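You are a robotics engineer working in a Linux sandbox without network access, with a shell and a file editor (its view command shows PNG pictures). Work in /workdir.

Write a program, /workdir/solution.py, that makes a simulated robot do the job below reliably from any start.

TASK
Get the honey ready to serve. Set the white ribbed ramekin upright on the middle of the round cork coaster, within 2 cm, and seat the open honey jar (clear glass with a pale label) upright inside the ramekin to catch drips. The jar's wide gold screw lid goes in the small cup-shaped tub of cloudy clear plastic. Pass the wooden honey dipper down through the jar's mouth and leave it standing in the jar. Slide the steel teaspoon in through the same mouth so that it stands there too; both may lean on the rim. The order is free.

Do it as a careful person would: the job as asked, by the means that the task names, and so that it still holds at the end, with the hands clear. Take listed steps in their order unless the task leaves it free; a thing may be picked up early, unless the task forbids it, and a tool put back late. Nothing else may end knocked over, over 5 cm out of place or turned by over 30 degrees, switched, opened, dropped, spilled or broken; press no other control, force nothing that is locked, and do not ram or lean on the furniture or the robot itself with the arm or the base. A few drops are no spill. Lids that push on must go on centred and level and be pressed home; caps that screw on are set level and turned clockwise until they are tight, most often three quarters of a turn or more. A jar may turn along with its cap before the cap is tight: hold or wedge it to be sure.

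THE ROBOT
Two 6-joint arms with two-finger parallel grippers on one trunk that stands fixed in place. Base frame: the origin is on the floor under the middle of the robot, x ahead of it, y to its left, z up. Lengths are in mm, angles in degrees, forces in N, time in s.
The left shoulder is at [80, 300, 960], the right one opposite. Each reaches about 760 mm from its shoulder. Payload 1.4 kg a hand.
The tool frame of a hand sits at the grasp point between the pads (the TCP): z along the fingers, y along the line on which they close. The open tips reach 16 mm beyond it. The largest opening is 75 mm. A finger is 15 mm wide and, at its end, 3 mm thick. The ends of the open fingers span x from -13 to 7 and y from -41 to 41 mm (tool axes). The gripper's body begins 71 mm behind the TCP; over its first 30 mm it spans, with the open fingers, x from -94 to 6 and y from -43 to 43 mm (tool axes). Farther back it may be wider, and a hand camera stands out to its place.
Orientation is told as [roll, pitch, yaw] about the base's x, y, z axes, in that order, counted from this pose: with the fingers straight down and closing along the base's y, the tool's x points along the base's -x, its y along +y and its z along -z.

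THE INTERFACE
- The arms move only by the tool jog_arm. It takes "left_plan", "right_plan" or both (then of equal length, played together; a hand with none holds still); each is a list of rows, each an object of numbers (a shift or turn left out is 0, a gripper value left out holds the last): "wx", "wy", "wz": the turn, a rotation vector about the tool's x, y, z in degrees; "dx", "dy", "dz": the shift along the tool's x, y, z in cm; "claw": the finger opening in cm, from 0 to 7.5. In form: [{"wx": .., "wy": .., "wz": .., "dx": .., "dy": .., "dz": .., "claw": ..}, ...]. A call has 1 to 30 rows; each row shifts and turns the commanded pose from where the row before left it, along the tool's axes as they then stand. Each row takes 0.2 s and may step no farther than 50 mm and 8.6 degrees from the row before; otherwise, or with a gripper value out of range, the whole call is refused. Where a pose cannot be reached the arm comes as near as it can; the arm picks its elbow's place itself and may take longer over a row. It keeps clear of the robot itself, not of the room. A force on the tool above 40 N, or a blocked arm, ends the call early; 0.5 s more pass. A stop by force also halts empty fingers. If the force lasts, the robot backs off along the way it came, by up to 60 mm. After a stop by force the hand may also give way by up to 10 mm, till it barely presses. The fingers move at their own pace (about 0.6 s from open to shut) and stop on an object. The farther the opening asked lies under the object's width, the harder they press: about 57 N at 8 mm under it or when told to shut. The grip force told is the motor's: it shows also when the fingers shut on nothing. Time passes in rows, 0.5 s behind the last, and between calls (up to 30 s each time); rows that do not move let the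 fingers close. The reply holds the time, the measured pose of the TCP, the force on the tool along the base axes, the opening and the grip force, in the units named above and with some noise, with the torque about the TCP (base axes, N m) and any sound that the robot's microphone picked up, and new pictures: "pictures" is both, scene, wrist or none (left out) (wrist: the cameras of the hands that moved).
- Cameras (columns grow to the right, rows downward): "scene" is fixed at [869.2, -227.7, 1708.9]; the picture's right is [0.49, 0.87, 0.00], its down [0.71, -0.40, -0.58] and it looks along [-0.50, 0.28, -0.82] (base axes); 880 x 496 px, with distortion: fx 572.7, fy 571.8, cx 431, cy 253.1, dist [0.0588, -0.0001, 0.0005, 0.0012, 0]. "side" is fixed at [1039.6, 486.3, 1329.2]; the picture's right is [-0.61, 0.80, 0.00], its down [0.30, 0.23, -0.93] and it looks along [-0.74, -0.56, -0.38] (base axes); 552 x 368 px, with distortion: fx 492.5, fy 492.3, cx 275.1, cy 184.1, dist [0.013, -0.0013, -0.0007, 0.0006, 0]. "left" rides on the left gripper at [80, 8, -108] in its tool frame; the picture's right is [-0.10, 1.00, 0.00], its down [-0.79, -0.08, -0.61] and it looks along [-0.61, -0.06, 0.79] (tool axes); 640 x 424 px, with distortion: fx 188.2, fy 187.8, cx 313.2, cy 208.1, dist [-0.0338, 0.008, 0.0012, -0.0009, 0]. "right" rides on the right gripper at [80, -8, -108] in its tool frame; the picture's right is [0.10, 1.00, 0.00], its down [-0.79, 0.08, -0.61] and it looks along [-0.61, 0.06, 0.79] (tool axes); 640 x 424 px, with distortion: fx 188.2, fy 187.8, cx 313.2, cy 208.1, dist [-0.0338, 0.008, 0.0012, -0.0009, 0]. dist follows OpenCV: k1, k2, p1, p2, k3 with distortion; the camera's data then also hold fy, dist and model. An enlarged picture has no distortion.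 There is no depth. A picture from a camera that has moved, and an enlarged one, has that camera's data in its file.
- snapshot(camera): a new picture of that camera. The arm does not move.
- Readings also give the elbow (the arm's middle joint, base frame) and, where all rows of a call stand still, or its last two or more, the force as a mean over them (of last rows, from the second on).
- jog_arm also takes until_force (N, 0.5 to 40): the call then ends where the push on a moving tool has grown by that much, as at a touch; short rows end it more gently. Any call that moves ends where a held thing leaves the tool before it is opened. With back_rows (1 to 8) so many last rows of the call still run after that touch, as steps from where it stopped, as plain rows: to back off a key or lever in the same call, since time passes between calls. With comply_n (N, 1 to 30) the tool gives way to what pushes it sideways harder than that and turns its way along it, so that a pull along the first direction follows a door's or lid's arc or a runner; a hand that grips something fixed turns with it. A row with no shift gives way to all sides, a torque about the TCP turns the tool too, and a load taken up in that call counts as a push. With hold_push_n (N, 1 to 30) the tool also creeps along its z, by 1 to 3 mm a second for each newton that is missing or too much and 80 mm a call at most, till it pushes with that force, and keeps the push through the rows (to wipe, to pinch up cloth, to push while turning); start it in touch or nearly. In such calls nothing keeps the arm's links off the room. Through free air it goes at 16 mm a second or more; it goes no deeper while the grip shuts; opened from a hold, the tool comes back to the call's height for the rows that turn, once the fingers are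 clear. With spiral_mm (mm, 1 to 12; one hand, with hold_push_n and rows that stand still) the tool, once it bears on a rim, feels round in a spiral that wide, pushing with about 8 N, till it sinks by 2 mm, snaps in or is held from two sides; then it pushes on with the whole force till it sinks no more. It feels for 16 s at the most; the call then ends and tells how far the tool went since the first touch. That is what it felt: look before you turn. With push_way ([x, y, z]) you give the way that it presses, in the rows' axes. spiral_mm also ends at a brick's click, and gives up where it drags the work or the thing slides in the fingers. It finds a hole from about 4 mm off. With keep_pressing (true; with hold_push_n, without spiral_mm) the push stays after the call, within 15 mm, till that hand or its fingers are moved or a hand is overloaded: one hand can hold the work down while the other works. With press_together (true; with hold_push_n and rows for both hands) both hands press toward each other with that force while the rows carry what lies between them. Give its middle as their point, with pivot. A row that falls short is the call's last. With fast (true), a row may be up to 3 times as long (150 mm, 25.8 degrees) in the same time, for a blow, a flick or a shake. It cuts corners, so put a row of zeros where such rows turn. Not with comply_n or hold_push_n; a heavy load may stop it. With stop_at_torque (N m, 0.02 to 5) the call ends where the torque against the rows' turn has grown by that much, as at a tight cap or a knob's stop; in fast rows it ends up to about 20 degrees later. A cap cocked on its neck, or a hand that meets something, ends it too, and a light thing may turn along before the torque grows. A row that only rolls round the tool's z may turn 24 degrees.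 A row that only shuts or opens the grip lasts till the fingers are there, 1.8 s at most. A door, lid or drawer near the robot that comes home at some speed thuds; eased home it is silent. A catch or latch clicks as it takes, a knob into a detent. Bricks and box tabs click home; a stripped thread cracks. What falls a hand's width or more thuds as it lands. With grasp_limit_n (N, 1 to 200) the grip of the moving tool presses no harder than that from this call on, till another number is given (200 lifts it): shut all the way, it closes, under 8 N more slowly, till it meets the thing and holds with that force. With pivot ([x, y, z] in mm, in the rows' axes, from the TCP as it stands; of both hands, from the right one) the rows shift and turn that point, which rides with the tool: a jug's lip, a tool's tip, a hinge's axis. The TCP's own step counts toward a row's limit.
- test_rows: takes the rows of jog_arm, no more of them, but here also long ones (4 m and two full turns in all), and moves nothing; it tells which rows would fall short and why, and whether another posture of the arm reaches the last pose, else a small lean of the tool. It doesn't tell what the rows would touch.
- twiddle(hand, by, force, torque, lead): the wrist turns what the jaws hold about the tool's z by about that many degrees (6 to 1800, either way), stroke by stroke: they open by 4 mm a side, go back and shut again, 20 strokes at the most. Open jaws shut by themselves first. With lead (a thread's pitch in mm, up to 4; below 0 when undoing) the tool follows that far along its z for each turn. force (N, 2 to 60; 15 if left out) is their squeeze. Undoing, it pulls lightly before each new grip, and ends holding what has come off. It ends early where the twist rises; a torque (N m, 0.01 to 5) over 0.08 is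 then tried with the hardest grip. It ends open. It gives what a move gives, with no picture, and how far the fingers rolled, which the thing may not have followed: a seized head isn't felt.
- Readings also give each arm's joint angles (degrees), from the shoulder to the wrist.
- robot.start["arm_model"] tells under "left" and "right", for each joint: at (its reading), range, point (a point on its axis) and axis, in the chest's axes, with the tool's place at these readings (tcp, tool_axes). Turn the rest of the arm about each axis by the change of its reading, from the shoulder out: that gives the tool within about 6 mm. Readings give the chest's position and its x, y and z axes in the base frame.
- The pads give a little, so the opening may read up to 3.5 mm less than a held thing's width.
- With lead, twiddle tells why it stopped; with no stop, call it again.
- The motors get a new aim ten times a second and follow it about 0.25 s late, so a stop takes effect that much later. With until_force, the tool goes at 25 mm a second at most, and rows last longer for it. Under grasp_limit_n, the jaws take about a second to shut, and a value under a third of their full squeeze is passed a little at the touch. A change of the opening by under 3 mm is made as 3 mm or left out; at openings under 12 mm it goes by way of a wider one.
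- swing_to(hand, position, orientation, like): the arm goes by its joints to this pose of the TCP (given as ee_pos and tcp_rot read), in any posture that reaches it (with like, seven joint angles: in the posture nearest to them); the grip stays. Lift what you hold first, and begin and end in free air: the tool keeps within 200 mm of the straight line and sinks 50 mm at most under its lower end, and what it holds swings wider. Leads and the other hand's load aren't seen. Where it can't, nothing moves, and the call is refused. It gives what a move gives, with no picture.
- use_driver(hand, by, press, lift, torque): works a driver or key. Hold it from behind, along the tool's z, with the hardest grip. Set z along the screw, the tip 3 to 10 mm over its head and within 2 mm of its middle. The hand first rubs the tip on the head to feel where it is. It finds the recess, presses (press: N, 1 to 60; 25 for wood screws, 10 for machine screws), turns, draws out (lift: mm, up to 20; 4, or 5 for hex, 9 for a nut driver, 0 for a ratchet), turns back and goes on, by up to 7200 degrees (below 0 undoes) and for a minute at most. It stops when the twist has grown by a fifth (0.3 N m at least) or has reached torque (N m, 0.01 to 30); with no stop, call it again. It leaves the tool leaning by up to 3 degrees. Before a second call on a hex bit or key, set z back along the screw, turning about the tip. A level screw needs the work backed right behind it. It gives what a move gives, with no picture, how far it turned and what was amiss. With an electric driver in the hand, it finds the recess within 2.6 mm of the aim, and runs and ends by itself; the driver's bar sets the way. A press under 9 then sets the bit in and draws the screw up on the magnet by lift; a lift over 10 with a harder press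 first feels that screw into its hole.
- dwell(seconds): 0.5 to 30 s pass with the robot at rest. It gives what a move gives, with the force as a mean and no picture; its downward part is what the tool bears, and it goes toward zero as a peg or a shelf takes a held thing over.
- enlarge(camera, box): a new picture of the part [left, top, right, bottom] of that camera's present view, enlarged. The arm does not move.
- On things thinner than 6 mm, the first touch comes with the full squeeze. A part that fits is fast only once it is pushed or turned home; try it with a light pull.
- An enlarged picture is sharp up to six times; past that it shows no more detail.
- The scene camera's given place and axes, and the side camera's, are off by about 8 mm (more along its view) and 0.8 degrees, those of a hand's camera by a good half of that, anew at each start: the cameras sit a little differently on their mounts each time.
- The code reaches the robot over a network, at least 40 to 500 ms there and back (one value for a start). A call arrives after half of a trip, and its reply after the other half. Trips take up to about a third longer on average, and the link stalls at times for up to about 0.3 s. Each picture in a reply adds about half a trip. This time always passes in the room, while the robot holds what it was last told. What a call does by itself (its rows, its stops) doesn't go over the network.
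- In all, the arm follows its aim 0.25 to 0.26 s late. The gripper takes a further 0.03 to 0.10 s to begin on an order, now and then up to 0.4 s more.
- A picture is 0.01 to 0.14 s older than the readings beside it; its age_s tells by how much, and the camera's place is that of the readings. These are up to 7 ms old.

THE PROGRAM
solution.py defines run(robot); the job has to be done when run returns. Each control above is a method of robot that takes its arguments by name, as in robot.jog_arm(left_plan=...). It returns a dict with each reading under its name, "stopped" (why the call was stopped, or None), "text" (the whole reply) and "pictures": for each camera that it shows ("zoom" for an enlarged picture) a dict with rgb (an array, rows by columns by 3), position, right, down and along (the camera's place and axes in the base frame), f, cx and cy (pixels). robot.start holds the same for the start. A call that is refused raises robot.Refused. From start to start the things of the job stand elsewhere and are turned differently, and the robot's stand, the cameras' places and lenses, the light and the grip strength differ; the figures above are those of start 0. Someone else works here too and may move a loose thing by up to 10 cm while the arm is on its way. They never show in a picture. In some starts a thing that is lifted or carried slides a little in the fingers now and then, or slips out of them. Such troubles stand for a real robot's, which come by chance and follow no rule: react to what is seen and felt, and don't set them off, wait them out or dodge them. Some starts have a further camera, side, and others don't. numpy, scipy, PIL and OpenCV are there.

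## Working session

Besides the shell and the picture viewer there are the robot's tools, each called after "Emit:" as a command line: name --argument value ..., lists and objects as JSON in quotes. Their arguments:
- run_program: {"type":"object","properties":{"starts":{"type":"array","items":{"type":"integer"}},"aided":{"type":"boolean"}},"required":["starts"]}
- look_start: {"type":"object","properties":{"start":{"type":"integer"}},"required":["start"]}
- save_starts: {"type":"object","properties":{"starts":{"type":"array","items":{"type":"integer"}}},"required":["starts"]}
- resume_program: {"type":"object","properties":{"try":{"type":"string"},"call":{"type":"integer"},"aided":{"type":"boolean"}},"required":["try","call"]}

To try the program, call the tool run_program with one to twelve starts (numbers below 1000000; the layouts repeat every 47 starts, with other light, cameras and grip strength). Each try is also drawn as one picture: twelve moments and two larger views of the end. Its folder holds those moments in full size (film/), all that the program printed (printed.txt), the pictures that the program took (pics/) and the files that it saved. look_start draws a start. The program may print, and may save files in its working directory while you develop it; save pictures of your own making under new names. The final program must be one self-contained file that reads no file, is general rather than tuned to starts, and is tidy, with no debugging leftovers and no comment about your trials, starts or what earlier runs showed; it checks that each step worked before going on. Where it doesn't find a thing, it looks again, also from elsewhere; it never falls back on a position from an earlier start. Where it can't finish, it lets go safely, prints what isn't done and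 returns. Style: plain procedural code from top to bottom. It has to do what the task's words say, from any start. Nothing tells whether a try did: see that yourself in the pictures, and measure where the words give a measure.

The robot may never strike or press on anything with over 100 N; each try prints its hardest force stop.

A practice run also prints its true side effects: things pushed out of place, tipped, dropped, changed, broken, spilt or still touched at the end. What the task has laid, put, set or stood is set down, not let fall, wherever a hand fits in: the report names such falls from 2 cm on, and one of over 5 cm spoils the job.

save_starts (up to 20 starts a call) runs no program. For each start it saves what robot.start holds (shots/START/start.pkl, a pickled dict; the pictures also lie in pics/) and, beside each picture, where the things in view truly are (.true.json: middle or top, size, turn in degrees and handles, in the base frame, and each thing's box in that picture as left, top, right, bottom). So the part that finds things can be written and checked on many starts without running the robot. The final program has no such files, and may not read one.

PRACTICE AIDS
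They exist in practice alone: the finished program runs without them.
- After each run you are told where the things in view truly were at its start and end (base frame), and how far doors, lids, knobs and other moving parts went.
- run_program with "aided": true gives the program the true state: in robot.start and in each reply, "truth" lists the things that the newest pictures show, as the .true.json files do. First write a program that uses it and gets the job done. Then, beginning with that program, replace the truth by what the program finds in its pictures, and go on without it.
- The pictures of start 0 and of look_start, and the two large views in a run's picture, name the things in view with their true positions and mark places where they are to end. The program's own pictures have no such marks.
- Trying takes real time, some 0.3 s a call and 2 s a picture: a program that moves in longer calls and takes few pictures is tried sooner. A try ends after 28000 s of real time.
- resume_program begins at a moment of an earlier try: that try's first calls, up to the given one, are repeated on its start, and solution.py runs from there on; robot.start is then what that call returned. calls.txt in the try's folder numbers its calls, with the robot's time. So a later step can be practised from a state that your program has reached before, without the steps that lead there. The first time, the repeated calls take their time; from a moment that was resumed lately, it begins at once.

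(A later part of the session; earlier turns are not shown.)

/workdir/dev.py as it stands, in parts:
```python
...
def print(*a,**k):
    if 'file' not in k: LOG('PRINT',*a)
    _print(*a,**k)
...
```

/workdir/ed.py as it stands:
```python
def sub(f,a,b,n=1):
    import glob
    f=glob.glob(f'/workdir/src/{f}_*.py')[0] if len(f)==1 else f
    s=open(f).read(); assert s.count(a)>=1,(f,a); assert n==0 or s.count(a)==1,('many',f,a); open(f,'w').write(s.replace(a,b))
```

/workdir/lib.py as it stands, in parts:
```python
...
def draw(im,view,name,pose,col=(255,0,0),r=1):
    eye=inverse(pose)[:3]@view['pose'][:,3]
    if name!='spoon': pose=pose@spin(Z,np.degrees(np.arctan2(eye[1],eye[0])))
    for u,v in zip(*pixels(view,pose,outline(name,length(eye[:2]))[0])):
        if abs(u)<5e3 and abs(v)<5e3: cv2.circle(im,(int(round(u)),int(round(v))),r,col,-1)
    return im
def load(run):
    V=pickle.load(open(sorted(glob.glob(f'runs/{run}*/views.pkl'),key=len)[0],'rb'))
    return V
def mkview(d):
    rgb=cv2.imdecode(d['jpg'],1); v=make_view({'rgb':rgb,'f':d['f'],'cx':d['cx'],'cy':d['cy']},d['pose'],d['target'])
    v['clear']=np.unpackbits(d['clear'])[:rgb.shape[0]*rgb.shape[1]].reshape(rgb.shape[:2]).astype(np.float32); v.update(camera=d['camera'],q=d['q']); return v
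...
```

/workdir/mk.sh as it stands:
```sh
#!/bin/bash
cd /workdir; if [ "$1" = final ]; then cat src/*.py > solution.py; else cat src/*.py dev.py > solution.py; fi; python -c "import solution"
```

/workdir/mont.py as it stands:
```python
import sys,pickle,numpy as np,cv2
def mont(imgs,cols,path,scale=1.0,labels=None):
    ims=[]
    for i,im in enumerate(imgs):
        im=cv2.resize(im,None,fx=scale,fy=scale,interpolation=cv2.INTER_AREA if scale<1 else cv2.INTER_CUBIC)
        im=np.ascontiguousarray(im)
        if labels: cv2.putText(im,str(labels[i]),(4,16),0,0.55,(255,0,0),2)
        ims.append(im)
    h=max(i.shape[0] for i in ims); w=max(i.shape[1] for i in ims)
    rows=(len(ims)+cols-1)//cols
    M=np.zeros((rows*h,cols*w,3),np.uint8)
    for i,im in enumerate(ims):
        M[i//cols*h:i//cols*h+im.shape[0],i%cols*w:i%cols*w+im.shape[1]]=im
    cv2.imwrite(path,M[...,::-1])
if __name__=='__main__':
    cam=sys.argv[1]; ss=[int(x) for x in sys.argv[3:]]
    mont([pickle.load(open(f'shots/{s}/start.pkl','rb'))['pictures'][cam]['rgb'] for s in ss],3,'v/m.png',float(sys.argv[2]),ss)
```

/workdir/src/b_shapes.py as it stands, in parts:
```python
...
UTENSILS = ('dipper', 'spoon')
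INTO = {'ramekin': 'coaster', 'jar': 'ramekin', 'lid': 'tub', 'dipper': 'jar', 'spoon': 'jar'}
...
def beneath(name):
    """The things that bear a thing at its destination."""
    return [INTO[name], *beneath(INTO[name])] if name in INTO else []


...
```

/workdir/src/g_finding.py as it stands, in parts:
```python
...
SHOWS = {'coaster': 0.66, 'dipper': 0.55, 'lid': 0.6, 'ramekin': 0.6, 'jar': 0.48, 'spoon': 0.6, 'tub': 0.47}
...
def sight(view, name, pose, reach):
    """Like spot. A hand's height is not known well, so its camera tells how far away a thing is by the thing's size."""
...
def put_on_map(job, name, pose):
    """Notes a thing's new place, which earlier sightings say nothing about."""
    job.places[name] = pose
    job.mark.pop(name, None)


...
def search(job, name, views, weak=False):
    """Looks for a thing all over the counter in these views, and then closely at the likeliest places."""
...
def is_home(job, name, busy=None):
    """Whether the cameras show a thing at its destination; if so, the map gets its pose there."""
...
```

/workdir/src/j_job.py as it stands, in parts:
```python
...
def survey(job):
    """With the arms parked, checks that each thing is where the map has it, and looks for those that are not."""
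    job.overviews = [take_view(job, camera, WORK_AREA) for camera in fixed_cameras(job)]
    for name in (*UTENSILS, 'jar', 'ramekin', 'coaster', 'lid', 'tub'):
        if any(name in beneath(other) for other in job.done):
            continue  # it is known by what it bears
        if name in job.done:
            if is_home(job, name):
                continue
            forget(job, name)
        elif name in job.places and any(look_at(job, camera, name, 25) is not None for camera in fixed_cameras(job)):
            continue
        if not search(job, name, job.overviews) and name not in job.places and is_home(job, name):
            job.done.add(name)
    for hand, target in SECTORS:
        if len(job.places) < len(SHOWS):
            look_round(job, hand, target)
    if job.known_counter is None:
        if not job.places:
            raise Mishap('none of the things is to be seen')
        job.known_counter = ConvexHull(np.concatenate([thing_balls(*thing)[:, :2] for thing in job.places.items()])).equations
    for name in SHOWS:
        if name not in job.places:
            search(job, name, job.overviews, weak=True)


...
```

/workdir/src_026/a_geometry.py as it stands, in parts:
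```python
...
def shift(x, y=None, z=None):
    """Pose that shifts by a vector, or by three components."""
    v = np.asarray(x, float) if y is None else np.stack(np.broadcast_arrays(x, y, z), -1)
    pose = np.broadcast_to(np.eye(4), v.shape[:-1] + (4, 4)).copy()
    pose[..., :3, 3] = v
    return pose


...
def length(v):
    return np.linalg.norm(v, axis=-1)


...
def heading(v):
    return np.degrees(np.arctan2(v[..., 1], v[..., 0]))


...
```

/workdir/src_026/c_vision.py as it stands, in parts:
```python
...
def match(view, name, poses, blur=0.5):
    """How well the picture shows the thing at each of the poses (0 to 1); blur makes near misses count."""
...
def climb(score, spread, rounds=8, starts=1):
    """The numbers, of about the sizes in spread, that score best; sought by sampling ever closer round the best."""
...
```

View /workdir/v/m.png

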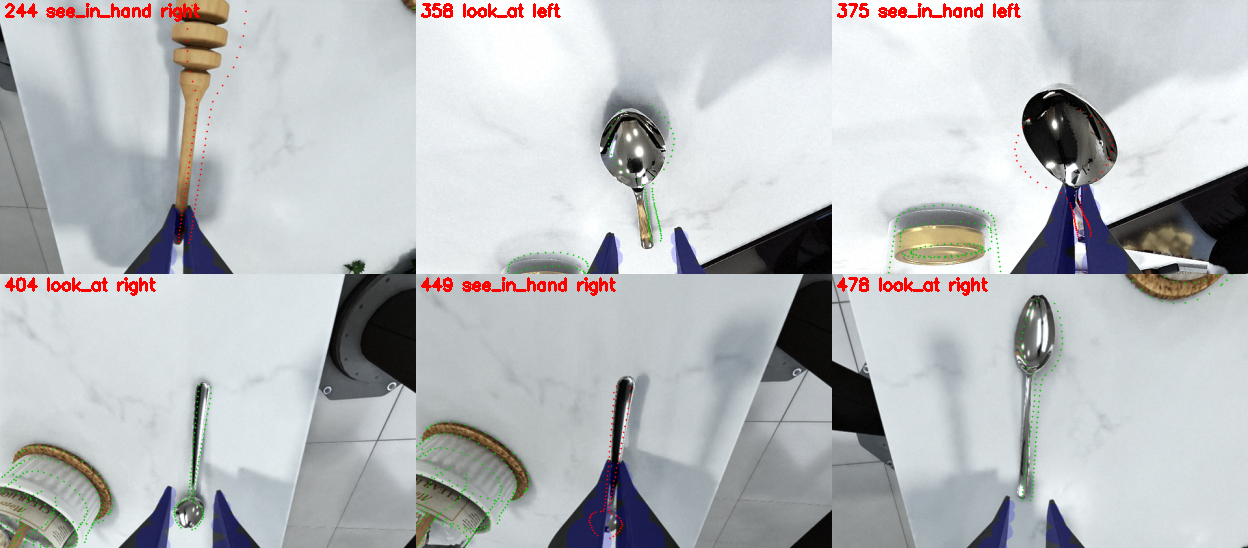

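```bash
cd /workdir && cat ed.py && python3 - <<'E'
from ed import sub
sub('g','''def set_right(job, view, names):''','''def follow(job, base):
    """If the tub or the coaster has been shifted with its load, moves them all on the map."""
    stack = [base, *(name for name in job.done if base in beneath(name))]

    def score(moves, blur):
        return np.mean([match(job.overviews[0], name, shift(moves) @ job.places[name], blur) / SHOWS[name]
                        for name in stack if name not in UTENSILS], axis=0)

    grid = np.stack(np.meshgrid(*[np.arange(-100, 101, 4.0)] * 2, 0), -1).reshape(-1, 3)
    rough = grid[score(grid, 1.8).argmax()]
    move = rough + climb(lambda v, blur: score(rough + v, blur), np.array([2, 2, 1e-6]))
    if length(move) > 6 and score(move, 0.5) > 0.6:
        for name in stack:
            put_on_map(job, name, shift(move) @ job.places[name])


def set_right(job, view, names):''')
sub('j','''    for name in (*UTENSILS, 'jar', 'ramekin', 'coaster', 'lid', 'tub'):
''','''    for name in job.done & {'ramekin', 'lid'}:
        follow(job, INTO[name])
    for name in (*UTENSILS, 'jar', 'ramekin', 'coaster', 'lid', 'tub'):
''')
E
cat > t22.py <<'E'
from lib import *
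for run in sys.argv[1:]:
  V=load(run); out=[]
  for d in V:
    if d['who']=='survey' and d['camera']=='scene':
        job=SimpleNamespace(places={n:p.copy() for n,p in d['places'].items()},done=d['done'],overviews=[mkview(d)],mark={})
        for name in d['done']&{'ramekin','lid'}:
            base=INTO[name]; stack=[base,*(n for n in job.done if base in beneath(n))]
            sc=lambda: np.mean([match(job.overviews[0],n,job.places[n],0.5)/SHOWS[n] for n in stack if n not in UTENSILS])
            a=sc(); p=job.places[base].copy(); t=time.time(); follow(job,base); mv=(job.places[base]-p)[:2,3]
            out.append(f"{base[0]}{len(stack)} {a:.2f}"+(f" MOVE{mv.round()} {sc():.2f}" if length(mv) else ''))
  print(run,' | '.join(out))
E
python3 t22.py 027_start18 026_start26 026_start13 026_start21 026_start1/ 2>&1 | cut -c1-600
```

```text
def sub(f,a,b,n=1):
    import glob
    f=glob.glob(f'/workdir/src/{f}_*.py')[0] if len(f)==1 else f
    s=open(f).read(); assert s.count(a)>=1,(f,a); assert n==0 or s.count(a)==1,('many',f,a); open(f,'w').write(s.replace(a,b))
027_start18 t2 0.24 MOVE[ 19. -72.] 0.70 | t2 0.77 | c2 0.92 | t2 0.73 | c3 0.74 | t2 0.73 | c3 0.74 | t2 0.73 | c4 0.62 | t2 0.73 | c4 0.65 | t2 0.72 | c4 0.62 | t2 0.75 | c4 0.60 | t2 0.78 | c4 0.67 | t2 0.30 MOVE[-7. 21.] 0.76
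026_start26 t2 0.30 MOVE[ 26. -58.] 0.71 | t2 0.85 | t2 0.84 | t2 0.81 | t2 0.81 | t2 0.83 | t2 0.85 | c2 0.75 | t2 0.88 | c3 0.56 | t2 0.68 | c3 0.68 | t2 0.79
026_start13 t2 0.58 | t2 1.16 | t2 1.17 | t2 1.10 | c2 0.86 | t2 1.16 | c3 0.72 | t2 1.18 | c4 0.60 | t2 1.13 | c4 0.56 | t2 1.06 | c4 0.55 | t2 0.95
026_start21 t2 0.23 MOVE[-47. -40.] 0.63 | c2 0.87 | t2 0.80 | c3 0.59 | t2 0.77 | c3 0.66 | t2 0.79 | c3 0.64 | t2 0.78 | c4 0.53 | t2 0.75 | c4 0.55 | t2 0.79 | c4 0.58 | t2 0.75 | c4 0.58 | t2 0.77 | c4 0.58 | t2 0.78 | c4 0.55 | t2 0.78 | c4 0.57 | t2 0.78 | c4 0.53 | t2 0.78
Traceback (most recent call last):
  File "/workdir/t22.py", line 3, in <module>
    V=load(run); out=[]
  File "/workdir/lib.py", line 22, in load
    V=pickle.load(open(sorted(glob.glob(f'runs/{run}*/views.pkl'),key=len)[0],'rb'))
                       ~~~~~~~~~~~~~~~~~~~~~~~~~~~~~~~~~~~~~~~~~~~~~~~~~~~^^^
IndexError: list index out of range
```

```bash
cd /workdir && python3 - <<'E'
from ed import sub
sub('g','''    stack = [base, *(name for name in job.done if base in beneath(name))]

    def score(moves, blur):
        return np.mean([match(job.overviews[0], name, shift(moves) @ job.places[name], blur) / SHOWS[name]
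                        for name in stack if name not in UTENSILS], axis=0)
''','''    stack = [base, *(name for name in job.done if base in beneath(name))]

    def score(moves, blur):
        return np.min([match(job.overviews[0], name, shift(moves) @ job.places[name], blur) / SHOWS[name]
                       for name in stack if name not in UTENSILS], axis=0)
''')
sub('g',"score(move, 0.5) > 0.6:","score(move, 0.5) > max(score(0 * move, 0.5), 0.2) + 0.2:")
E
cat > t22.py <<'E'
from lib import *
for run in sys.argv[1:]:
  V=load(run); out=[]
  for d in V:
    if d['who']=='survey' and d['camera']=='scene':
        job=SimpleNamespace(places={n:p.copy() for n,p in d['places'].items()},done=d['done'],overviews=[mkview(d)],mark={})
        for name in d['done']&{'ramekin','lid'}:
            base=INTO[name]; stack=[base,*(n for n in job.done if base in beneath(n))]
            sc=lambda: '/'.join(f"{100*match(job.overviews[0],n,job.places[n],0.5)/SHOWS[n]:.0f}" for n in stack if n not in UTENSILS)
            a=sc(); p=job.places[base].copy(); t=time.time(); follow(job,base); mv=(job.places[base]-p)[:2,3]
            out.append(f"{base[0]}{a}"+(f" MOVE{mv.round()} {sc()}" if length(mv) else ''))
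  print(run,' | '.join(out))
E
python3 t22.py 027_start18 026_start26 026_start13 026_start21 026_start8 026_start16 2>&1 | cut -c1-400
```

```text
027_start18 t47/0 MOVE[ 17. -65.] 47/50 | t45/109 | t43/103 | c48/136 | t41/105 | c38/99/87 | t44/102 | c38/99/86 | t46/101 | c38/73/75 | t46/97 | c40/81/75 | t49/100 | c38/74/74 | t50/107 | c37/71/74 | t16/43 MOVE[-3. 22.] 48/105 | c38/87/76
026_start26 t59/0 MOVE[ 29. -53.] 46/46 | t60/110 | t59/109 | t58/103 | t58/104 | t59/108 | t59/110 | t61/116 | c55/95 | t60/76 | c46/62/59 | t61/96 | c46/103/54
026_start13 t116/-0 | t115/117 | t116/117 | t116/104 | t116/116 | c51/121 | t115/120 | c46/98/71 | t110/117 | c53/66/59 | t110/101 | c53/56/60 | t84/105 | c53/54/58
026_start21 t45/0 MOVE[-39. -40.] 53/52 | t49/111 | c47/126 | t42/111 | c40/62/75 | t49/110 | c41/81/75 | t50/107 | c40/76/75 | t48/101 | c45/41/74 | t47/111 | c42/56/66 | t48/102 | c40/65/69 | t49/105 | c41/62/70 | t47/109 | c41/66/66 | t48/108 | c39/67/59 | t50/106 | c41/68/62 | t48/107 | c39/66/54
026_start8 t82/-0 | t83/105 | c44/94 | t75/49 | c43/46/63 | t51/59 | c47/63/59 | t52/47 | c43/46/40 | t74/49 | c45/54/63
026_start16 t49/2 MOVE[19. 30.] 68/68 | t48/88 | c39/124 | t49/84 | c34/56/84 | t56/80 | c31/58/59 | t56/96 | c33/71/74 | t46/86 | c53/51/32
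```

```bash
cd /workdir && python3 - <<'E'
from ed import sub
import re
s=open('src/g_finding.py').read()
a=s.index('def follow('); b=s.index('def set_right(')
s=s[:a]+'''def follow(job, name):
    """If a thing at its destination has been pushed aside with all that bears it, moves them on the map."""
    stack = [other for other in job.places if other in beneath(name) or other in job.done and INTO[other] in beneath(name)]

    def score(moves, blur):
        return np.mean([match(job.overviews[0], other, shift(moves) @ job.places[other], blur) / SHOWS[other]
                        for other in stack if other not in UTENSILS], axis=0)

    move = climb(score, np.array([10, 10, 1e-6]), 10, 2)
    if length(move) > 6 and score(move, 0.5) > max(score(0 * move, 0.5), 0.3) + 0.2:
        for other in stack:
            put_on_map(job, other, shift(move) @ job.places[other])


'''+s[b:]
open('src/g_finding.py','w').write(s)
sub('j','''    for name in job.done & {'ramekin', 'lid'}:
        follow(job, INTO[name])
    for name in (*UTENSILS, 'jar', 'ramekin', 'coaster', 'lid', 'tub'):
''','''    for name in ('lid', 'tub', *UTENSILS, 'jar', 'ramekin', 'coaster'):
''')
sub('j','''            if is_home(job, name):
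                continue
''','''            if is_home(job, name):
                follow(job, name)
                continue
''')
E
cat > t22.py <<'E'
from lib import *
for run in sys.argv[1:]:
  V=load(run); out=[]; prev=set()
  for d in V:
    if d['who']=='survey' and d['camera']=='scene':
        job=SimpleNamespace(places={n:p.copy() for n,p in d['places'].items()},done=d['done'],overviews=[mkview(d)],mark={})
        for name in prev&d['done']:
            if any(name in beneath(o) for o in d['done']): continue
            p=job.places[name].copy(); follow(job,name); mv=(job.places[name]-p)[:2,3]
            out.append(f"{name[0]}"+(f" MOVE{mv.round()}" if length(mv) else ''))
        prev=d['done']
  print(run,' '.join(out))
E
python3 t22.py 027_start18 026_start26 026_start13 026_start21 026_start8 026_start16 2>&1 | cut -c1-400; ./mk.sh
```

```text
027_start18 l l l l j l l d l d l d l MOVE[-7. 21.] d
026_start26 l l l l l l l l l j
026_start13 l l l l l l d l d l
026_start21 l l l j l j l l d l d l d l d l d l d l d
026_start8 l l l d l d l
026_start16 l l l l d l d
```

Emit:
run_program --starts '[13,21,26,5,7,20,22,25,27,28,30,31]' --aided true

```text
start 13: the program ran to its end; ended at 367 s after 350 calls; force stops 0; side effects: none; picture: runs/028_start13/film.png
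truly, at the start (base frame, mm): ramekin middle [563.0, -205.0, 923.0], turned -88.0 degrees; coaster middle [603.0, -25.0, 903.0], turned 118.0 degrees; honey jar middle [464.0, -43.0, 948.0], turned -23.0 degrees; lid middle [460.0, 110.0, 907.0], turned -90.0 degrees; clear plastic tub middle [533.0, 217.0, 936.0], turned 39.0 degrees; honey dipper middle [448.0, -211.0, 912.0], turned -102.0 degrees; honey jar top [464.0, -43.0, 904.0], turned -23.0 degrees; teaspoon middle [405.0, 276.0, 907.0], turned -69.0 degrees; parsley sprig middle [662.0, -378.0, 909.0], turned 94.0 degrees; parsley sprig middle [712.0, -335.0, 909.0], turned 86.0 degrees
truly, at the end (base frame, mm): ramekin middle [604.0, -27.0, 929.0], turned -46.0 degrees; coaster middle [603.0, -25.0, 903.0], turned 118.0 degrees; honey jar middle [606.0, -28.0, 962.0], turned -22.0 degrees; lid middle [532.0, 217.0, 916.0], turned -79.0 degrees; clear plastic tub middle [533.0, 217.0, 936.0], turned 39.0 degrees; honey dipper middle [600.0, -21.0, 984.0], turned -99.0 degrees; honey jar top [606.0, -28.0, 918.0], turned -22.0 degrees; teaspoon middle [599.0, -31.0, 980.0], turned -14.0 degrees

start 21: the program ran to its end; ended at 897 s after 785 calls; force stops 0; side effects: none; picture: runs/028_start21/film.png
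truly, at the start (base frame, mm): ramekin middle [637.0, -191.0, 923.0], turned -178.0 degrees; coaster middle [686.0, -67.0, 903.0], turned 109.0 degrees; honey jar middle [515.0, -8.0, 948.0], turned 89.0 degrees; lid middle [560.0, 110.0, 907.0], turned -90.0 degrees; clear plastic tub middle [708.0, 96.0, 936.0], turned -180.0 degrees; honey dipper middle [594.0, -58.0, 912.0], turned -90.0 degrees; honey jar top [515.0, -8.0, 904.0], turned 89.0 degrees; teaspoon middle [692.0, 249.0, 907.0], turned 57.0 degrees; parsley sprig middle [762.0, -378.0, 909.0], turned 94.0 degrees; parsley sprig middle [812.0, -335.0, 909.0], turned 86.0 degrees
truly, at the end (base frame, mm): ramekin middle [690.0, -69.0, 929.0], turned -178.0 degrees; coaster middle [686.0, -67.0, 903.0], turned 109.0 degrees; honey jar middle [692.0, -70.0, 962.0], turned 71.0 degrees; lid middle [709.0, 96.0, 911.0], turned -104.0 degrees; clear plastic tub middle [709.0, 96.0, 936.0], turned -180.0 degrees; honey dipper middle [699.0, -67.0, 984.0], turned -135.0 degrees; honey jar top [692.0, -70.0, 918.0], turned 71.0 degrees; teaspoon middle [578.0, -126.0, 907.0], turned -62.0 degrees
Trying again: the spoon is no longer where it was.
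Trying again: the fingers met something above the spoon.
Trying again: the spoon has moved.
Not done: the spoon is not at the jar.

start 26: the program ran to its end; ended at 1626 s after 1060 calls; force stops 0; side effects: none; picture: runs/028_start26/film.png
truly, at the start (base frame, mm): ramekin middle [635.0, -176.0, 923.0], turned -162.0 degrees; coaster middle [691.0, 72.0, 903.0], turned 78.0 degrees; honey jar middle [519.0, -1.0, 948.0], turned 8.0 degrees; lid middle [560.0, 110.0, 907.0], turned -90.0 degrees; clear plastic tub middle [726.0, 244.0, 936.0], turned 82.0 degrees; honey dipper middle [514.0, -241.0, 912.0], turned 72.0 degrees; honey jar top [519.0, -1.0, 904.0], turned 8.0 degrees; teaspoon middle [522.0, 287.0, 907.0], turned 86.0 degrees; parsley sprig middle [762.0, -378.0, 909.0], turned 94.0 degrees; parsley sprig middle [812.0, -335.0, 909.0], turned 86.0 degrees
truly, at the end (base frame, mm): ramekin middle [692.0, 72.0, 929.0], turned -155.0 degrees; coaster middle [691.0, 72.0, 903.0], turned 78.0 degrees; honey jar middle [695.0, 73.0, 962.0], turned 27.0 degrees; lid middle [726.0, 243.0, 911.0], turned -70.0 degrees; clear plastic tub middle [726.0, 243.0, 936.0], turned 82.0 degrees; honey dipper middle [690.0, 87.0, 985.0], turned -89.0 degrees; honey jar top [695.0, 73.0, 918.0], turned 27.0 degrees; teaspoon middle [688.0, 72.0, 979.0], turned -17.0 degrees
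Trying again: the ramekin has moved.
Trying again: the spoon does not go down into its place.
Trying again: the spoon does not go down into its place.

start 5: the program ran to its end; ended at 833 s after 660 calls; force stops 0; side effects: none; picture: runs/028_start5/film.png
truly, at the start (base frame, mm): ramekin middle [582.0, -197.0, 923.0], turned 49.0 degrees; coaster middle [616.0, -34.0, 903.0], turned 129.0 degrees; honey jar middle [452.0, -33.0, 948.0], turned 1.0 degrees; lid middle [460.0, 110.0, 907.0], turned -90.0 degrees; clear plastic tub middle [570.0, 110.0, 936.0], turned 72.0 degrees; honey dipper middle [441.0, -240.0, 912.0], turned -108.0 degrees; honey jar top [452.0, -33.0, 904.0], turned 1.0 degrees; teaspoon middle [522.0, 363.0, 907.0], turned 57.0 degrees; parsley sprig middle [662.0, -378.0, 909.0], turned 94.0 degrees; parsley sprig middle [712.0, -335.0, 909.0], turned 86.0 degrees
truly, at the end (base frame, mm): ramekin middle [615.0, -33.0, 929.0], turned 94.0 degrees; coaster middle [616.0, -34.0, 903.0], turned 129.0 degrees; honey jar middle [614.0, -33.0, 962.0], turned -12.0 degrees; lid middle [571.0, 111.0, 911.0], turned -83.0 degrees; clear plastic tub middle [570.0, 110.0, 936.0], turned 72.0 degrees; honey dipper middle [617.0, -27.0, 985.0], turned -117.0 degrees; honey jar top [614.0, -33.0, 918.0], turned -12.0 degrees; teaspoon middle [495.0, -103.0, 907.0], turned -29.0 degrees
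Trying again: the fingers met something above the spoon.
Trying again: the fingers met something above the spoon.
Trying again: the fingers met something above the spoon.
Trying again: the fingers met something above the spoon.
Trying again: the fingers met something above the spoon.
Trying again: the fingers met something above the spoon.
Trying again: the fingers met something above the spoon.
Trying again: the fingers met something above the spoon.
Trying again: the fingers met something above the spoon.
Trying again: the fingers met something above the spoon.
Trying again: the fingers met something above the spoon.
Not done: the spoon is not at the jar.

start 7: the program ran to its end; ended at 433 s after 383 calls; force stops 0; side effects: none; picture: runs/028_start7/film.png
truly, at the start (base frame, mm): ramekin middle [554.0, -200.0, 923.0], turned 69.0 degrees; coaster middle [602.0, -13.0, 903.0], turned -94.0 degrees; honey jar middle [419.0, 12.0, 948.0], turned 27.0 degrees; lid middle [460.0, 110.0, 907.0], turned -90.0 degrees; clear plastic tub middle [553.0, 124.0, 936.0], turned -22.0 degrees; honey dipper middle [457.0, -79.0, 912.0], turned 11.0 degrees; honey jar top [419.0, 12.0, 904.0], turned 27.0 degrees; teaspoon middle [455.0, 341.0, 907.0], turned 179.0 degrees; parsley sprig middle [662.0, -378.0, 909.0], turned 94.0 degrees; parsley sprig middle [712.0, -335.0, 909.0], turned 86.0 degrees
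truly, at the end (base frame, mm): ramekin middle [604.0, -18.0, 929.0], turned 90.0 degrees; coaster middle [602.0, -13.0, 903.0], turned -94.0 degrees; honey jar middle [605.0, -20.0, 962.0], turned 14.0 degrees; lid middle [553.0, 124.0, 916.0], turned -83.0 degrees; clear plastic tub middle [553.0, 124.0, 936.0], turned -22.0 degrees; honey dipper middle [597.0, -7.0, 985.0], turned -76.0 degrees; honey jar top [605.0, -20.0, 918.0], turned 14.0 degrees; teaspoon middle [598.0, -28.0, 983.0], turned 17.0 degrees

start 20: the program ran to its end; ended at 448 s after 405 calls; force stops 0; side effects: none; picture: runs/028_start20/film.png
truly, at the start (base frame, mm): ramekin middle [580.0, -155.0, 923.0], turned 44.0 degrees; coaster middle [614.0, -20.0, 903.0], turned -94.0 degrees; honey jar middle [496.0, -24.0, 948.0], turned 140.0 degrees; lid middle [460.0, 110.0, 907.0], turned -90.0 degrees; clear plastic tub middle [578.0, 216.0, 936.0], turned 120.0 degrees; honey dipper middle [464.0, -230.0, 912.0], turned 113.0 degrees; honey jar top [496.0, -24.0, 904.0], turned 140.0 degrees; teaspoon middle [546.0, 347.0, 907.0], turned -142.0 degrees; parsley sprig middle [662.0, -378.0, 909.0], turned 94.0 degrees; parsley sprig middle [712.0, -335.0, 909.0], turned 86.0 degrees
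truly, at the end (base frame, mm): ramekin middle [615.0, -18.0, 929.0], turned 94.0 degrees; coaster middle [614.0, -20.0, 903.0], turned -93.0 degrees; honey jar middle [618.0, -16.0, 962.0], turned 135.0 degrees; lid middle [578.0, 215.0, 911.0], turned -85.0 degrees; clear plastic tub middle [578.0, 215.0, 936.0], turned 121.0 degrees; honey dipper middle [628.0, -19.0, 980.0], turned 119.0 degrees; honey jar top [618.0, -16.0, 918.0], turned 135.0 degrees; teaspoon middle [612.0, -20.0, 979.0], turned 2.0 degrees
Trying again: the dipper is no longer where it was.

start 22: the program ran to its end; ended at 507 s after 446 calls; force stops 0; side effects: none; picture: runs/028_start22/film.png
truly, at the start (base frame, mm): ramekin middle [563.0, -153.0, 923.0], turned 136.0 degrees; coaster middle [580.0, -1.0, 903.0], turned -94.0 degrees; honey jar middle [453.0, 49.0, 948.0], turned 103.0 degrees; lid middle [460.0, 160.0, 907.0], turned -90.0 degrees; clear plastic tub middle [627.0, 119.0, 936.0], turned 83.0 degrees; honey dipper middle [419.0, -100.0, 912.0], turned -58.0 degrees; honey jar top [453.0, 49.0, 904.0], turned 103.0 degrees; teaspoon middle [578.0, 321.0, 907.0], turned 146.0 degrees; parsley sprig middle [662.0, -328.0, 909.0], turned 94.0 degrees; parsley sprig middle [712.0, -285.0, 909.0], turned 86.0 degrees
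truly, at the end (base frame, mm): ramekin middle [580.0, 0.0, 929.0], turned 156.0 degrees; coaster middle [580.0, -1.0, 903.0], turned -94.0 degrees; honey jar middle [583.0, 1.0, 962.0], turned 99.0 degrees; lid middle [627.0, 120.0, 911.0], turned -98.0 degrees; clear plastic tub middle [627.0, 119.0, 936.0], turned 83.0 degrees; honey dipper middle [577.0, 9.0, 985.0], turned -86.0 degrees; honey jar top [583.0, 1.0, 918.0], turned 99.0 degrees; teaspoon middle [577.0, -4.0, 980.0], turned 6.0 degrees

start 25: the program ran to its end; ended at 821 s after 582 calls; force stops 0; side effects: none; picture: runs/028_start25/film.png
truly, at the start (base frame, mm): ramekin middle [618.0, -242.0, 923.0], turned -17.0 degrees; coaster middle [593.0, -92.0, 903.0], turned 161.0 degrees; honey jar middle [420.0, -67.0, 948.0], turned -173.0 degrees; lid middle [460.0, 60.0, 907.0], turned -90.0 degrees; clear plastic tub middle [573.0, 45.0, 936.0], turned -139.0 degrees; honey dipper middle [410.0, -280.0, 912.0], turned 69.0 degrees; honey jar top [420.0, -67.0, 904.0], turned -173.0 degrees; teaspoon middle [423.0, 217.0, 907.0], turned 139.0 degrees; parsley sprig middle [662.0, -428.0, 909.0], turned 94.0 degrees; parsley sprig middle [712.0, -385.0, 909.0], turned 86.0 degrees
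truly, at the end (base frame, mm): ramekin middle [593.0, -91.0, 929.0], turned 0.0 degrees; coaster middle [593.0, -92.0, 903.0], turned 161.0 degrees; honey jar middle [596.0, -92.0, 962.0], turned -179.0 degrees; lid middle [573.0, 45.0, 911.0], turned -86.0 degrees; clear plastic tub middle [573.0, 45.0, 936.0], turned -139.0 degrees; honey dipper middle [592.0, -86.0, 980.0], turned -40.0 degrees; honey jar top [596.0, -92.0, 918.0], turned -179.0 degrees; teaspoon middle [600.0, -94.0, 980.0], turned -163.0 degrees
Trying again: the spoon is no longer where it was.
Trying again: the right arm cannot reach there.
Trying again: the right arm stopped: stopped in row 4 (right hand): the held thing left the tool; the commanded pose is now the measured one.

start 27: the program ran to its end; ended at 551 s after 403 calls; force stops 0; side effects: none; picture: runs/028_start27/film.png
truly, at the start (base frame, mm): ramekin middle [631.0, -199.0, 923.0], turned 25.0 degrees; coaster middle [598.0, -51.0, 903.0], turned 62.0 degrees; honey jar middle [458.0, -10.0, 948.0], turned -20.0 degrees; lid middle [460.0, 110.0, 907.0], turned -90.0 degrees; clear plastic tub middle [585.0, 185.0, 936.0], turned -111.0 degrees; honey dipper middle [462.0, -140.0, 912.0], turned 107.0 degrees; honey jar top [458.0, -10.0, 904.0], turned -20.0 degrees; teaspoon middle [428.0, 207.0, 907.0], turned -7.0 degrees; parsley sprig middle [662.0, -378.0, 909.0], turned 94.0 degrees; parsley sprig middle [712.0, -335.0, 909.0], turned 86.0 degrees
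truly, at the end (base frame, mm): ramekin middle [601.0, -51.0, 929.0], turned 39.0 degrees; coaster middle [598.0, -51.0, 903.0], turned 62.0 degrees; honey jar middle [604.0, -51.0, 962.0], turned -32.0 degrees; lid middle [585.0, 185.0, 913.0], turned -79.0 degrees; clear plastic tub middle [585.0, 185.0, 936.0], turned -111.0 degrees; honey dipper middle [597.0, -44.0, 983.0], turned -113.0 degrees; honey jar top [604.0, -51.0, 918.0], turned -32.0 degrees; teaspoon middle [597.0, -56.0, 980.0], turned -9.0 degrees

start 28: the program ran to its end; ended at 463 s after 432 calls; force stops 0; side effects: none; picture: runs/028_start28/film.png
truly, at the start (base frame, mm): ramekin middle [623.0, -166.0, 923.0], turned -122.0 degrees; coaster middle [595.0, -7.0, 903.0], turned 6.0 degrees; honey jar middle [433.0, -11.0, 948.0], turned 117.0 degrees; lid middle [460.0, 110.0, 907.0], turned -90.0 degrees; clear plastic tub middle [568.0, 119.0, 936.0], turned 110.0 degrees; honey dipper middle [419.0, -145.0, 912.0], turned 50.0 degrees; honey jar top [433.0, -11.0, 904.0], turned 117.0 degrees; teaspoon middle [540.0, 213.0, 907.0], turned 10.0 degrees; parsley sprig middle [662.0, -378.0, 909.0], turned 94.0 degrees; parsley sprig middle [712.0, -335.0, 909.0], turned 86.0 degrees
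truly, at the end (base frame, mm): ramekin middle [598.0, -8.0, 929.0], turned -111.0 degrees; coaster middle [595.0, -7.0, 903.0], turned 6.0 degrees; honey jar middle [599.0, -11.0, 962.0], turned 128.0 degrees; lid middle [568.0, 119.0, 916.0], turned -83.0 degrees; clear plastic tub middle [568.0, 119.0, 936.0], turned 109.0 degrees; honey dipper middle [594.0, -2.0, 984.0], turned -107.0 degrees; honey jar top [599.0, -11.0, 918.0], turned 128.0 degrees; teaspoon middle [592.0, -13.0, 979.0], turned -11.0 degrees

start 30: the program ran to its end; ended at 1021 s after 546 calls; force stops 0; side effects: none; picture: runs/028_start30/film.png
truly, at the start (base frame, mm): ramekin middle [548.0, -186.0, 923.0], turned 27.0 degrees; coaster middle [603.0, 36.0, 903.0], turned -176.0 degrees; honey jar middle [465.0, 4.0, 948.0], turned 3.0 degrees; lid middle [460.0, 110.0, 907.0], turned -90.0 degrees; clear plastic tub middle [591.0, 242.0, 936.0], turned 60.0 degrees; honey dipper middle [429.0, -141.0, 912.0], turned 107.0 degrees; honey jar top [465.0, 4.0, 904.0], turned 3.0 degrees; teaspoon middle [462.0, 230.0, 907.0], turned 117.0 degrees; parsley sprig middle [662.0, -378.0, 909.0], turned 94.0 degrees; parsley sprig middle [712.0, -335.0, 909.0], turned 86.0 degrees
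truly, at the end (base frame, mm): ramekin middle [606.0, 37.0, 929.0], turned 48.0 degrees; coaster middle [603.0, 36.0, 903.0], turned -176.0 degrees; honey jar middle [604.0, 37.0, 962.0], turned 19.0 degrees; lid middle [591.0, 242.0, 911.0], turned -69.0 degrees; clear plastic tub middle [591.0, 242.0, 936.0], turned 59.0 degrees; honey dipper middle [602.0, 43.0, 980.0], turned -43.0 degrees; honey jar top [604.0, 37.0, 918.0], turned 19.0 degrees; teaspoon middle [606.0, 33.0, 980.0], turned 160.0 degrees
Trying again: the dipper does not go down into its place.

start 31: the program ran to its end; ended at 414 s after 374 calls; force stops 0; side effects: none; picture: runs/028_start31/film.png
truly, at the start (base frame, mm): ramekin middle [615.0, -267.0, 923.0], turned -36.0 degrees; coaster middle [580.0, -69.0, 903.0], turned -91.0 degrees; honey jar middle [418.0, -60.0, 948.0], turned 76.0 degrees; lid middle [460.0, 60.0, 907.0], turned -90.0 degrees; clear plastic tub middle [616.0, 166.0, 936.0], turned 25.0 degrees; honey dipper middle [414.0, -306.0, 912.0], turned -65.0 degrees; honey jar top [418.0, -60.0, 904.0], turned 76.0 degrees; teaspoon middle [505.0, 313.0, 907.0], turned -103.0 degrees; parsley sprig middle [662.0, -428.0, 909.0], turned 94.0 degrees; parsley sprig middle [712.0, -385.0, 909.0], turned 86.0 degrees
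truly, at the end (base frame, mm): ramekin middle [583.0, -69.0, 929.0], turned -23.0 degrees; coaster middle [580.0, -69.0, 903.0], turned -91.0 degrees; honey jar middle [584.0, -70.0, 962.0], turned 69.0 degrees; lid middle [616.0, 166.0, 911.0], turned -80.0 degrees; clear plastic tub middle [616.0, 166.0, 936.0], turned 25.0 degrees; honey dipper middle [582.0, -62.0, 985.0], turned -112.0 degrees; honey jar top [584.0, -70.0, 918.0], turned 69.0 degrees; teaspoon middle [578.0, -73.0, 979.0], turned -10.0 degrees
```

```bash
cd /workdir; grep -n "PLAN spoon" runs/028_start5/log.txt | head -3; sed -n "$(grep -n 'PLAN spoon' runs/028_start5/log.txt | sed -n 2p | cut -d: -f1),+32p" runs/028_start5/log.txt | grep -v 'seat\|home' | cut -c1-170; echo; grep 'PLAN spoon\|PRINT\|look_at [lr].* spoon' runs/028_start21/log.txt | cut -c1-150
```

```text
153:[322  386] PLAN spoon left cost 15.37 tilt 30.0 held [ -6.9   0.  -51. ] stop [ 490. -120.]
176:[367  450] PLAN spoon right cost 6.97 tilt 20.0 held [ -7.8   0.  -49.1] stop [ 460. -180.]
191:[393  484] PLAN spoon right cost 7.13 tilt 20.0 held [ -7.8   0.  -49.1] stop [ 460. -180.]
[367  450] PLAN spoon right cost 6.97 tilt 20.0 held [ -7.8   0.  -49.1] stop [ 460. -180.]
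[368  459]  fingers 26 -> 27.6 0.0
[370  466]  settle 1 miss [-0.  -0.9  1.3] trim [0. 0. 0.]
[371  466] look_at right spoon spo0.77 seen-map [ 17.5  -8.5 -16. ] err [ 8.4 -2.8  0. ]
[373  469]  settle 1 miss [-1.6  0.1  1.9] trim [0. 0. 0.]
[374  469] look_at right spoon spo0.75 seen-map [ 13.   -6.4 -11.6] err [ 8.1 -3.7  0. ]
[375  471]  settle 1 miss [-1.2  0.9  1.6] trim [0. 0. 0.]
[379  475]  touch 4 at 14.23 miss [ -0.5   0.8 -14.2] F [4.9 2.9 7.9]
[379  475]    steps [[-0.7 0.9 11.9]]
[379  475] PRINT Trying again: the fingers met something above the spoon.
[393  484] look_at scene spoon spo0.68 seen-map [0.7 1.2 0. ] err [ 8.1 -3.7  0. ]
[393  484] PLAN spoon right cost 7.13 tilt 20.0 held [ -7.8   0.  -49.1] stop [ 460. -180.]
[394  493]  fingers 26 -> 24.8 0.1
[396  500]  settle 1 miss [ 2.  -0.5  1.9] trim [0. 0. 0.]
[397  500] look_at right spoon spo0.75 seen-map [ 16.2  -8.1 -13.5] err [ 8.3 -4.3  0. ]
[399  503]  settle 1 miss [ 0.7 -0.7  2. ] trim [0. 0. 0.]
[400  503] look_at right spoon spo0.70 seen-map [ 6.9 -3.2 -7.3] err [ 7.7 -5.   0. ]
[403  506]  settle 2 miss [1.4 0.9 2.5] trim [-0.3 -0.2  0. ]
[404  506] look_at right spoon spo0.71 seen-map [10.8 -4.1 -8.5] err [ 8.2 -5.4  0. ]
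[407  510]  settle 3 miss [0.4 0.9 2.6] trim [-0.1  0.2  0.2]
[411  514]  touch 4 at 12.78 miss [  0.7   0.9 -12.8] F [3.4 3.2 5.9]
[411  514]    steps [[0.6 0.9 15.1] [0.4 1.3 12.3]]
[411  514] PRINT Trying again: the fingers met something above the spoon.
[425  523] look_at scene spoon spo0.68 seen-map [-0.6  2.2  0. ] err [ 8.2 -5.4  0. ]
[425  523] PLAN spoon right cost 7.47 tilt 20.0 held [ -7.8   0.  -49.1] stop [ 460. -180.]

[320  342] PLAN spoon left cost 51.67 tilt 45.59 held [ -7.1   2.5 -20.1] stop [550. -60.]
[325  360] look_at left spoon spo0.81 seen-map [ 3.   8.3 -1. ] err [0.8 7.4 0. ]
[365  401] PLAN spoon right cost 30.57 tilt 25.41 held [ -8.7  -2.1 -17.7] stop [ 580. -120.]
[369  415] look_at right spoon spo0.13 seen-map None err [ -2.7 -93.7   0. ]
[372  418] look_at right spoon spo0.10 seen-map None err [ -2.7 -93.7   0. ]
[372  418] PRINT Trying again: the spoon is no longer where it was.
[385  424] PLAN spoon right cost 35.72 tilt 37.71 held [ -7.8  -2.8 -19. ] stop [ 580. -120.]
[390  441] look_at right spoon spo0.56 seen-map [16.6 -5.  -5.5] err [2.2 4.1 0. ]
[393  443] look_at right spoon spo0.57 seen-map [ 4.  -0.3 -1.7] err [5.3 5.8 0. ]
[396  446] look_at right spoon spo0.60 seen-map [ 8.4 -1.  -6.1] err [4.6 5.5 0. ]
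[401  452] PRINT Trying again: the fingers met something above the spoon.
[416  461] PLAN spoon left cost 35.98 tilt 40.0 held [ -5.7   0.  -52.7] stop [550. -60.]
[420  474] look_at left spoon spo0.57 seen-map [ 30.9 -21.5 -15.7] err [ 8.1 -0.3  0. ]
[420  474] PRINT Trying again: the spoon has moved.
[433  479] PLAN spoon left cost 35.89 tilt 40.0 held [ -5.7   0.  -52.7] stop [550. -60.]
[437  492] look_at left spoon spo0.55 seen-map [ 19.9 -13.9 -10.3] err [5.5 1.1 0. ]
[440  495] look_at left spoon spo0.64 seen-map [11.9 -7.2 -6.5] err [7.1 1.2 0. ]
[443  498] look_at left spoon spo0.60 seen-map [ 4.4 -2.  -2.5] err [7.4 2.8 0. ]
[446  500] look_at left spoon spo0.62 seen-map [ 6.5 -2.3 -3.7] err [7.9 3.5 0. ]
[484  532] PLAN spoon right cost 32.89 tilt 25.41 held [ -8.7  -2.1 -17.7] stop [ 580. -120.]
[488  547] look_at right spoon spo0.65 seen-map [ 6.4 -0.1 -5.1] err [5.9 6.3 0. ]
[527  584] PLAN spoon right cost 34.7 tilt 25.89 held [ -8.7  -3.2 -16.4] stop [ 580. -120.]
[532  601] look_at right spoon spo0.81 seen-map [ 0.3 -0.2 -1. ] err [2.  7.4 0. ]
[571  638] PLAN spoon right cost 34.79 tilt 25.89 held [ -8.7  -3.2 -16.4] stop [ 580. -120.]
[576  655] look_at right spoon spo0.65 seen-map [ 2.1 -1.5 -2.5] err [3.5 6.  0. ]
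[614  689] PLAN spoon right cost 33.96 tilt 25.89 held [ -8.7  -3.2 -16.4] stop [ 580. -120.]
[619  706] look_at right spoon spo0.84 seen-map [-0.4  0.3 -0.2] err [1.5 8.1 0. ]
[657  739] PLAN spoon right cost 34.86 tilt 25.89 held [ -8.7  -3.2 -16.4] stop [ 580. -120.]
[662  756] look_at right spoon spo0.66 seen-map [ 1.7 -1.3 -1.9] err [3.4 6.2 0. ]
[699  790] PLAN spoon right cost 34.35 tilt 25.89 held [ -8.7  -3.2 -16.4] stop [ 580. -120.]
[704  806] look_at right spoon spo0.67 seen-map [ 1.5 -1.2 -2. ] err [3.2 5.6 0. ]
[742  841] PLAN spoon right cost 34.3 tilt 25.89 held [ -8.7  -3.2 -16.4] stop [ 580. -120.]
[747  857] look_at right spoon spo0.68 seen-map [ 1.3 -0.8 -1.8] err [3.5 4.8 0. ]
[785  892] PRINT Not done: the spoon is not at the jar.
```

```bash
cd /workdir && python3 -c "
from lib import *
V=load('028_start5'); W=load('028_start21')
ds=[d for d in V if d['call'] in (371,374,400)]+[d for d in W if d['call'] in (390,420,576)]
ims=[];lab=[]
for d in ds:
    v=mkview(d); im=v['rgb'].astype(np.uint8).copy()
    p,s=sight(v,'spoon',d['places']['spoon'],40)
    draw(im,v,'spoon',p,(255,0,0)); 
    t=d['truth']['spoon']; print(d['call'],t['centre'],t['yaw'],t['tilt'],t['foot_top_z'],'seen',p[:3,3],heading(p[:3,Z]).round(),round(s,2))
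    k=420/max(im.shape[:2]); ims.append(cv2.resize(im,None,fx=k,fy=k,interpolation=cv2.INTER_AREA)); lab.append(str(d['call']))
mont(ims,3,'v/m.png',1.0,lab)
"; sed -n '/PLAN spoon left cost 15.37/,/PLAN spoon right/p' runs/028_start5/log.txt | grep -v 'seat\|home\|settle' | cut -c1-170
```

```text
371 [495.0, -103.0, 907.0] -29.0 13 [897.0, 918.0] seen [ 520.95 -114.41  890.17] -26.0 0.77
374 [495.0, -103.0, 907.0] -29.0 13 [897.0, 918.0] seen [ 516.7  -112.67  894.31] -27.0 0.75
400 [495.0, -103.0, 907.0] -29.0 13 [897.0, 918.0] seen [ 510.49 -110.59  898.6 ] -26.0 0.71
390 [548.0, 43.0, 907.0] -28.0 18 [896.0, 919.0] seen [566.34  39.47 902.68] -28.0 0.57
420 [549.0, 42.0, 907.0] -29.0 18 [896.0, 919.0] seen [588.05  19.16 890.57] -30.0 0.57
576 [583.0, -125.0, 907.0] -65.0 18 [896.0, 919.0] seen [ 588.66 -120.33  904.45] -65.0 0.65
[322  386] PLAN spoon left cost 15.37 tilt 30.0 held [ -6.9   0.  -51. ] stop [ 490. -120.]
[323  398]  fingers 26 -> 25.5 0.0
[327  407] look_at left spoon spo0.80 seen-map [-0.3  0.4  0.1] err [ 5.9 -0.6  0. ]
[336  417]  touch 8 at 0.26 miss [-0.9 -0.2 -0.3] F [-1.7 -1.8  7.2]
[336  417]    steps [[0.3 -0.0 25.6] [0.3 0.1 20.5] [0.0 -0.0 16.9] [0.6 0.2 11.6] [-0.8 0.5 9.4]]
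[337  418]  fingers 14 -> 14.0 1.8
[339  420]  touch 2 at 1.61 miss [ 3.1 -2.9 -1.6] F [ 1.2 -1.7 12. ]
[339  420]    steps []
[340  422]  fingers 0 -> 1.8 32.1
[342  424]  in_hand 0.44 change [-0.  0.  0.  0.  0.  0.] err [10.1 -4.1 -2. ] tilt 90.48 90 w 1.8
[351  440]  touch 6 at 8.1 miss [-2.4  2.  -8.1] F [ 4.7 -6.2  4.8]
[351  440]    steps [[1.4 -0.9 30.0] [0.6 -0.2 26.2] [-0.2 0.2 24.2]]
[353  442]  fingers 26 -> 25.5 0.1
[367  450] look_at scene spoon spo0.70 seen-map [-0. -0. -0.] err [ 9.2 -2.1  0. ]
[367  450] PLAN spoon right cost 6.97 tilt 20.0 held [ -7.8   0.  -49.1] stop [ 460. -180.]
```

View /workdir/v/m.png

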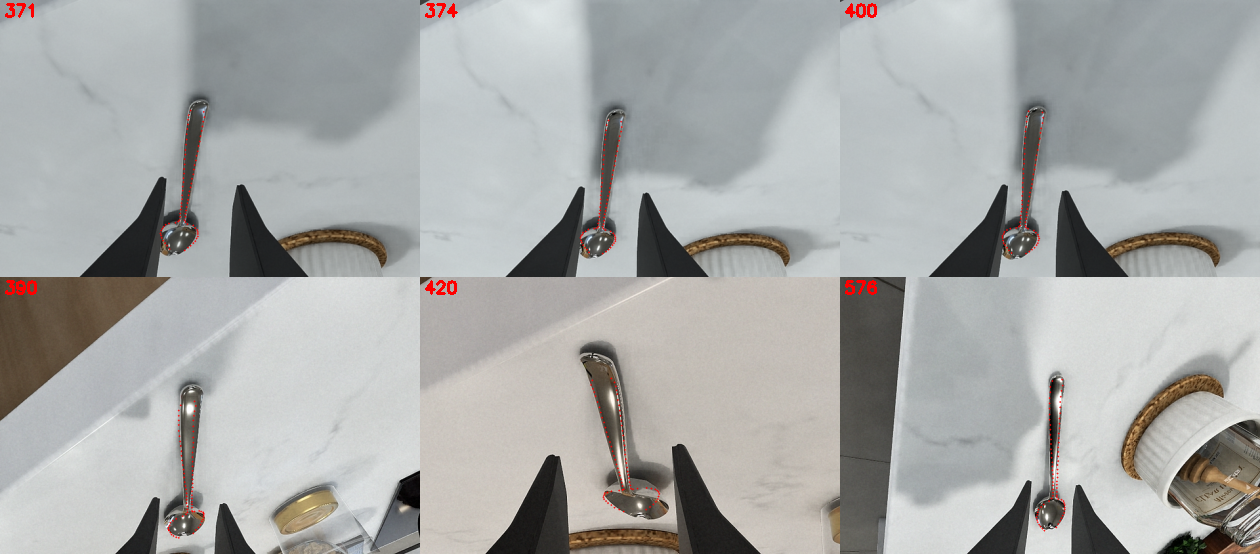

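```bash
cd /workdir && cat > t23.py <<'E'
import re,glob,sys,numpy as np
rows={}
for f in sorted(glob.glob('runs/02[78]_*/log.txt')):
    last=None
    for l in open(f):
        m=re.search(r'look_at (left|right) (\w+) \w{3}([\d.]+) seen-map \[([^\]]*)\]',l)
        if m: last=(m[2],float(m[3]),float(m[4].split()[2]))
        m=re.search(r' touch \d+ at (-?[\d.]+)',l)
        if m and last and last[0] in('spoon','dipper','lid'):
            rows.setdefault(last[0],[]).append((last[2],last[2]+float(m[1]),f[9:16])); last=None
        if 'fingers 0' in l: last=None
for n,r in rows.items():
    a=np.array([x[:2] for x in r]); print(n,len(a),'est',a[:,0].mean().round(1),a[:,0].std().round(1),'felt',a[:,1].mean().round(1),a[:,1].std().round(1),'diff',(a[:,1]-a[:,0]).mean().round(1),(a[:,1]-a[:,0]).std().round(1),'corr',np.corrcoef(a.T)[0,1].round(2))
    print('  ',' '.join(f'{x:.0f}/{y:.0f}' for x,y,_ in r))
E
python3 t23.py; cat t21.py | head -40
```

```text
lid 13 est -0.6 0.6 felt 2.1 0.9 diff 2.7 0.6 corr 0.71
   -1/2 1/4 -0/2 0/3 -0/3 -1/0 -0/3 -1/3 -0/1 -2/2 -1/1 -1/2 -1/2
dipper 18 est -0.7 2.1 felt 0.4 2.0 diff 1.1 2.4 corr 0.3
   0/-2 -3/-1 4/3 -4/-1 -4/3 2/3 -1/3 -0/-1 1/0 -4/-0 -0/-1 -1/-0 -1/1 -1/-2 -1/-3 -1/1 1/0 0/4
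spoon 55 est -3.1 2.9 felt 2.7 3.9 diff 5.7 5.6 corr -0.32
   -2/3 -5/1 -4/1 -3/-1 -3/-1 1/2 -0/1 -1/5 -6/16 -4/5 -5/3 -1/2 -2/2 -0/2 -2/2 -2/2 -2/2 1/3 -2/6 2/1 -2/-1 -3/0 -1/0 -1/0 -6/-4 -9/-1 -9/-0 -4/-0 -2/-0 -4/-1 -1/-0 -2/-0 -0/-0 -3/5 -2/3 -1/1 2/-1 -0/2 -2/-2 -1/0 -2/0 0/0 -12/3 -8/4 -10/5 -6/7 -5/9 -7/9 -3/10 -6/10 -6/9 -5/10 -4/11 -0/1 -2/-1
from lib import *
import re
rows={}
for run in sorted(glob.glob('runs/026_start*')):
    V=pickle.load(open(run+'/views.pkl','rb')); L={int(m[0]):(m[1],m[2]) for m in re.findall(r'\[ *(\d+) +\d+\] look_at (?:left|right) (\w+) \w+?([\d.]+) moved [\d]',open(run+'/log.txt').read())}
    for i,d in enumerate(V):
        if d['call'] in L and d['who']=='look_at':
            n=L[d['call']][0]; v=mkview(d)
            p,s=spot(v,n,d['places'][n],40); s0=match(v,n,p)
            about=shift(middle(n,p)-v['pose'][:3,3])@v['pose']
            f,s1=refine([v],n,p,[1.5,1.5,8,0,0,0],10,2,0,about)
            g,s2=refine([v],n,f,[1.5,1.5,4,2,2,2],12,2,0.002,about)
            eye=v['pose'][:3,3]; r=length(middle(n,p)-eye); el=np.degrees(np.arcsin((eye[2]-middle(n,p)[2])/r))
            rows.setdefault(n,[]).append(f"{run[14:]:>2} {d['camera'][0]} r{r:.0f} el{el:.0f} sc {s:.2f} {s0:.2f} {s1:.2f} {s2:.2f} drange {length(middle(n,f)-eye)-r:5.1f} {length(middle(n,g)-eye)-r:5.1f} dz {(f-p)[2,3]:5.1f}")
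for n,r in rows.items():
    print(n); print('\n'.join(r[:22]))
```

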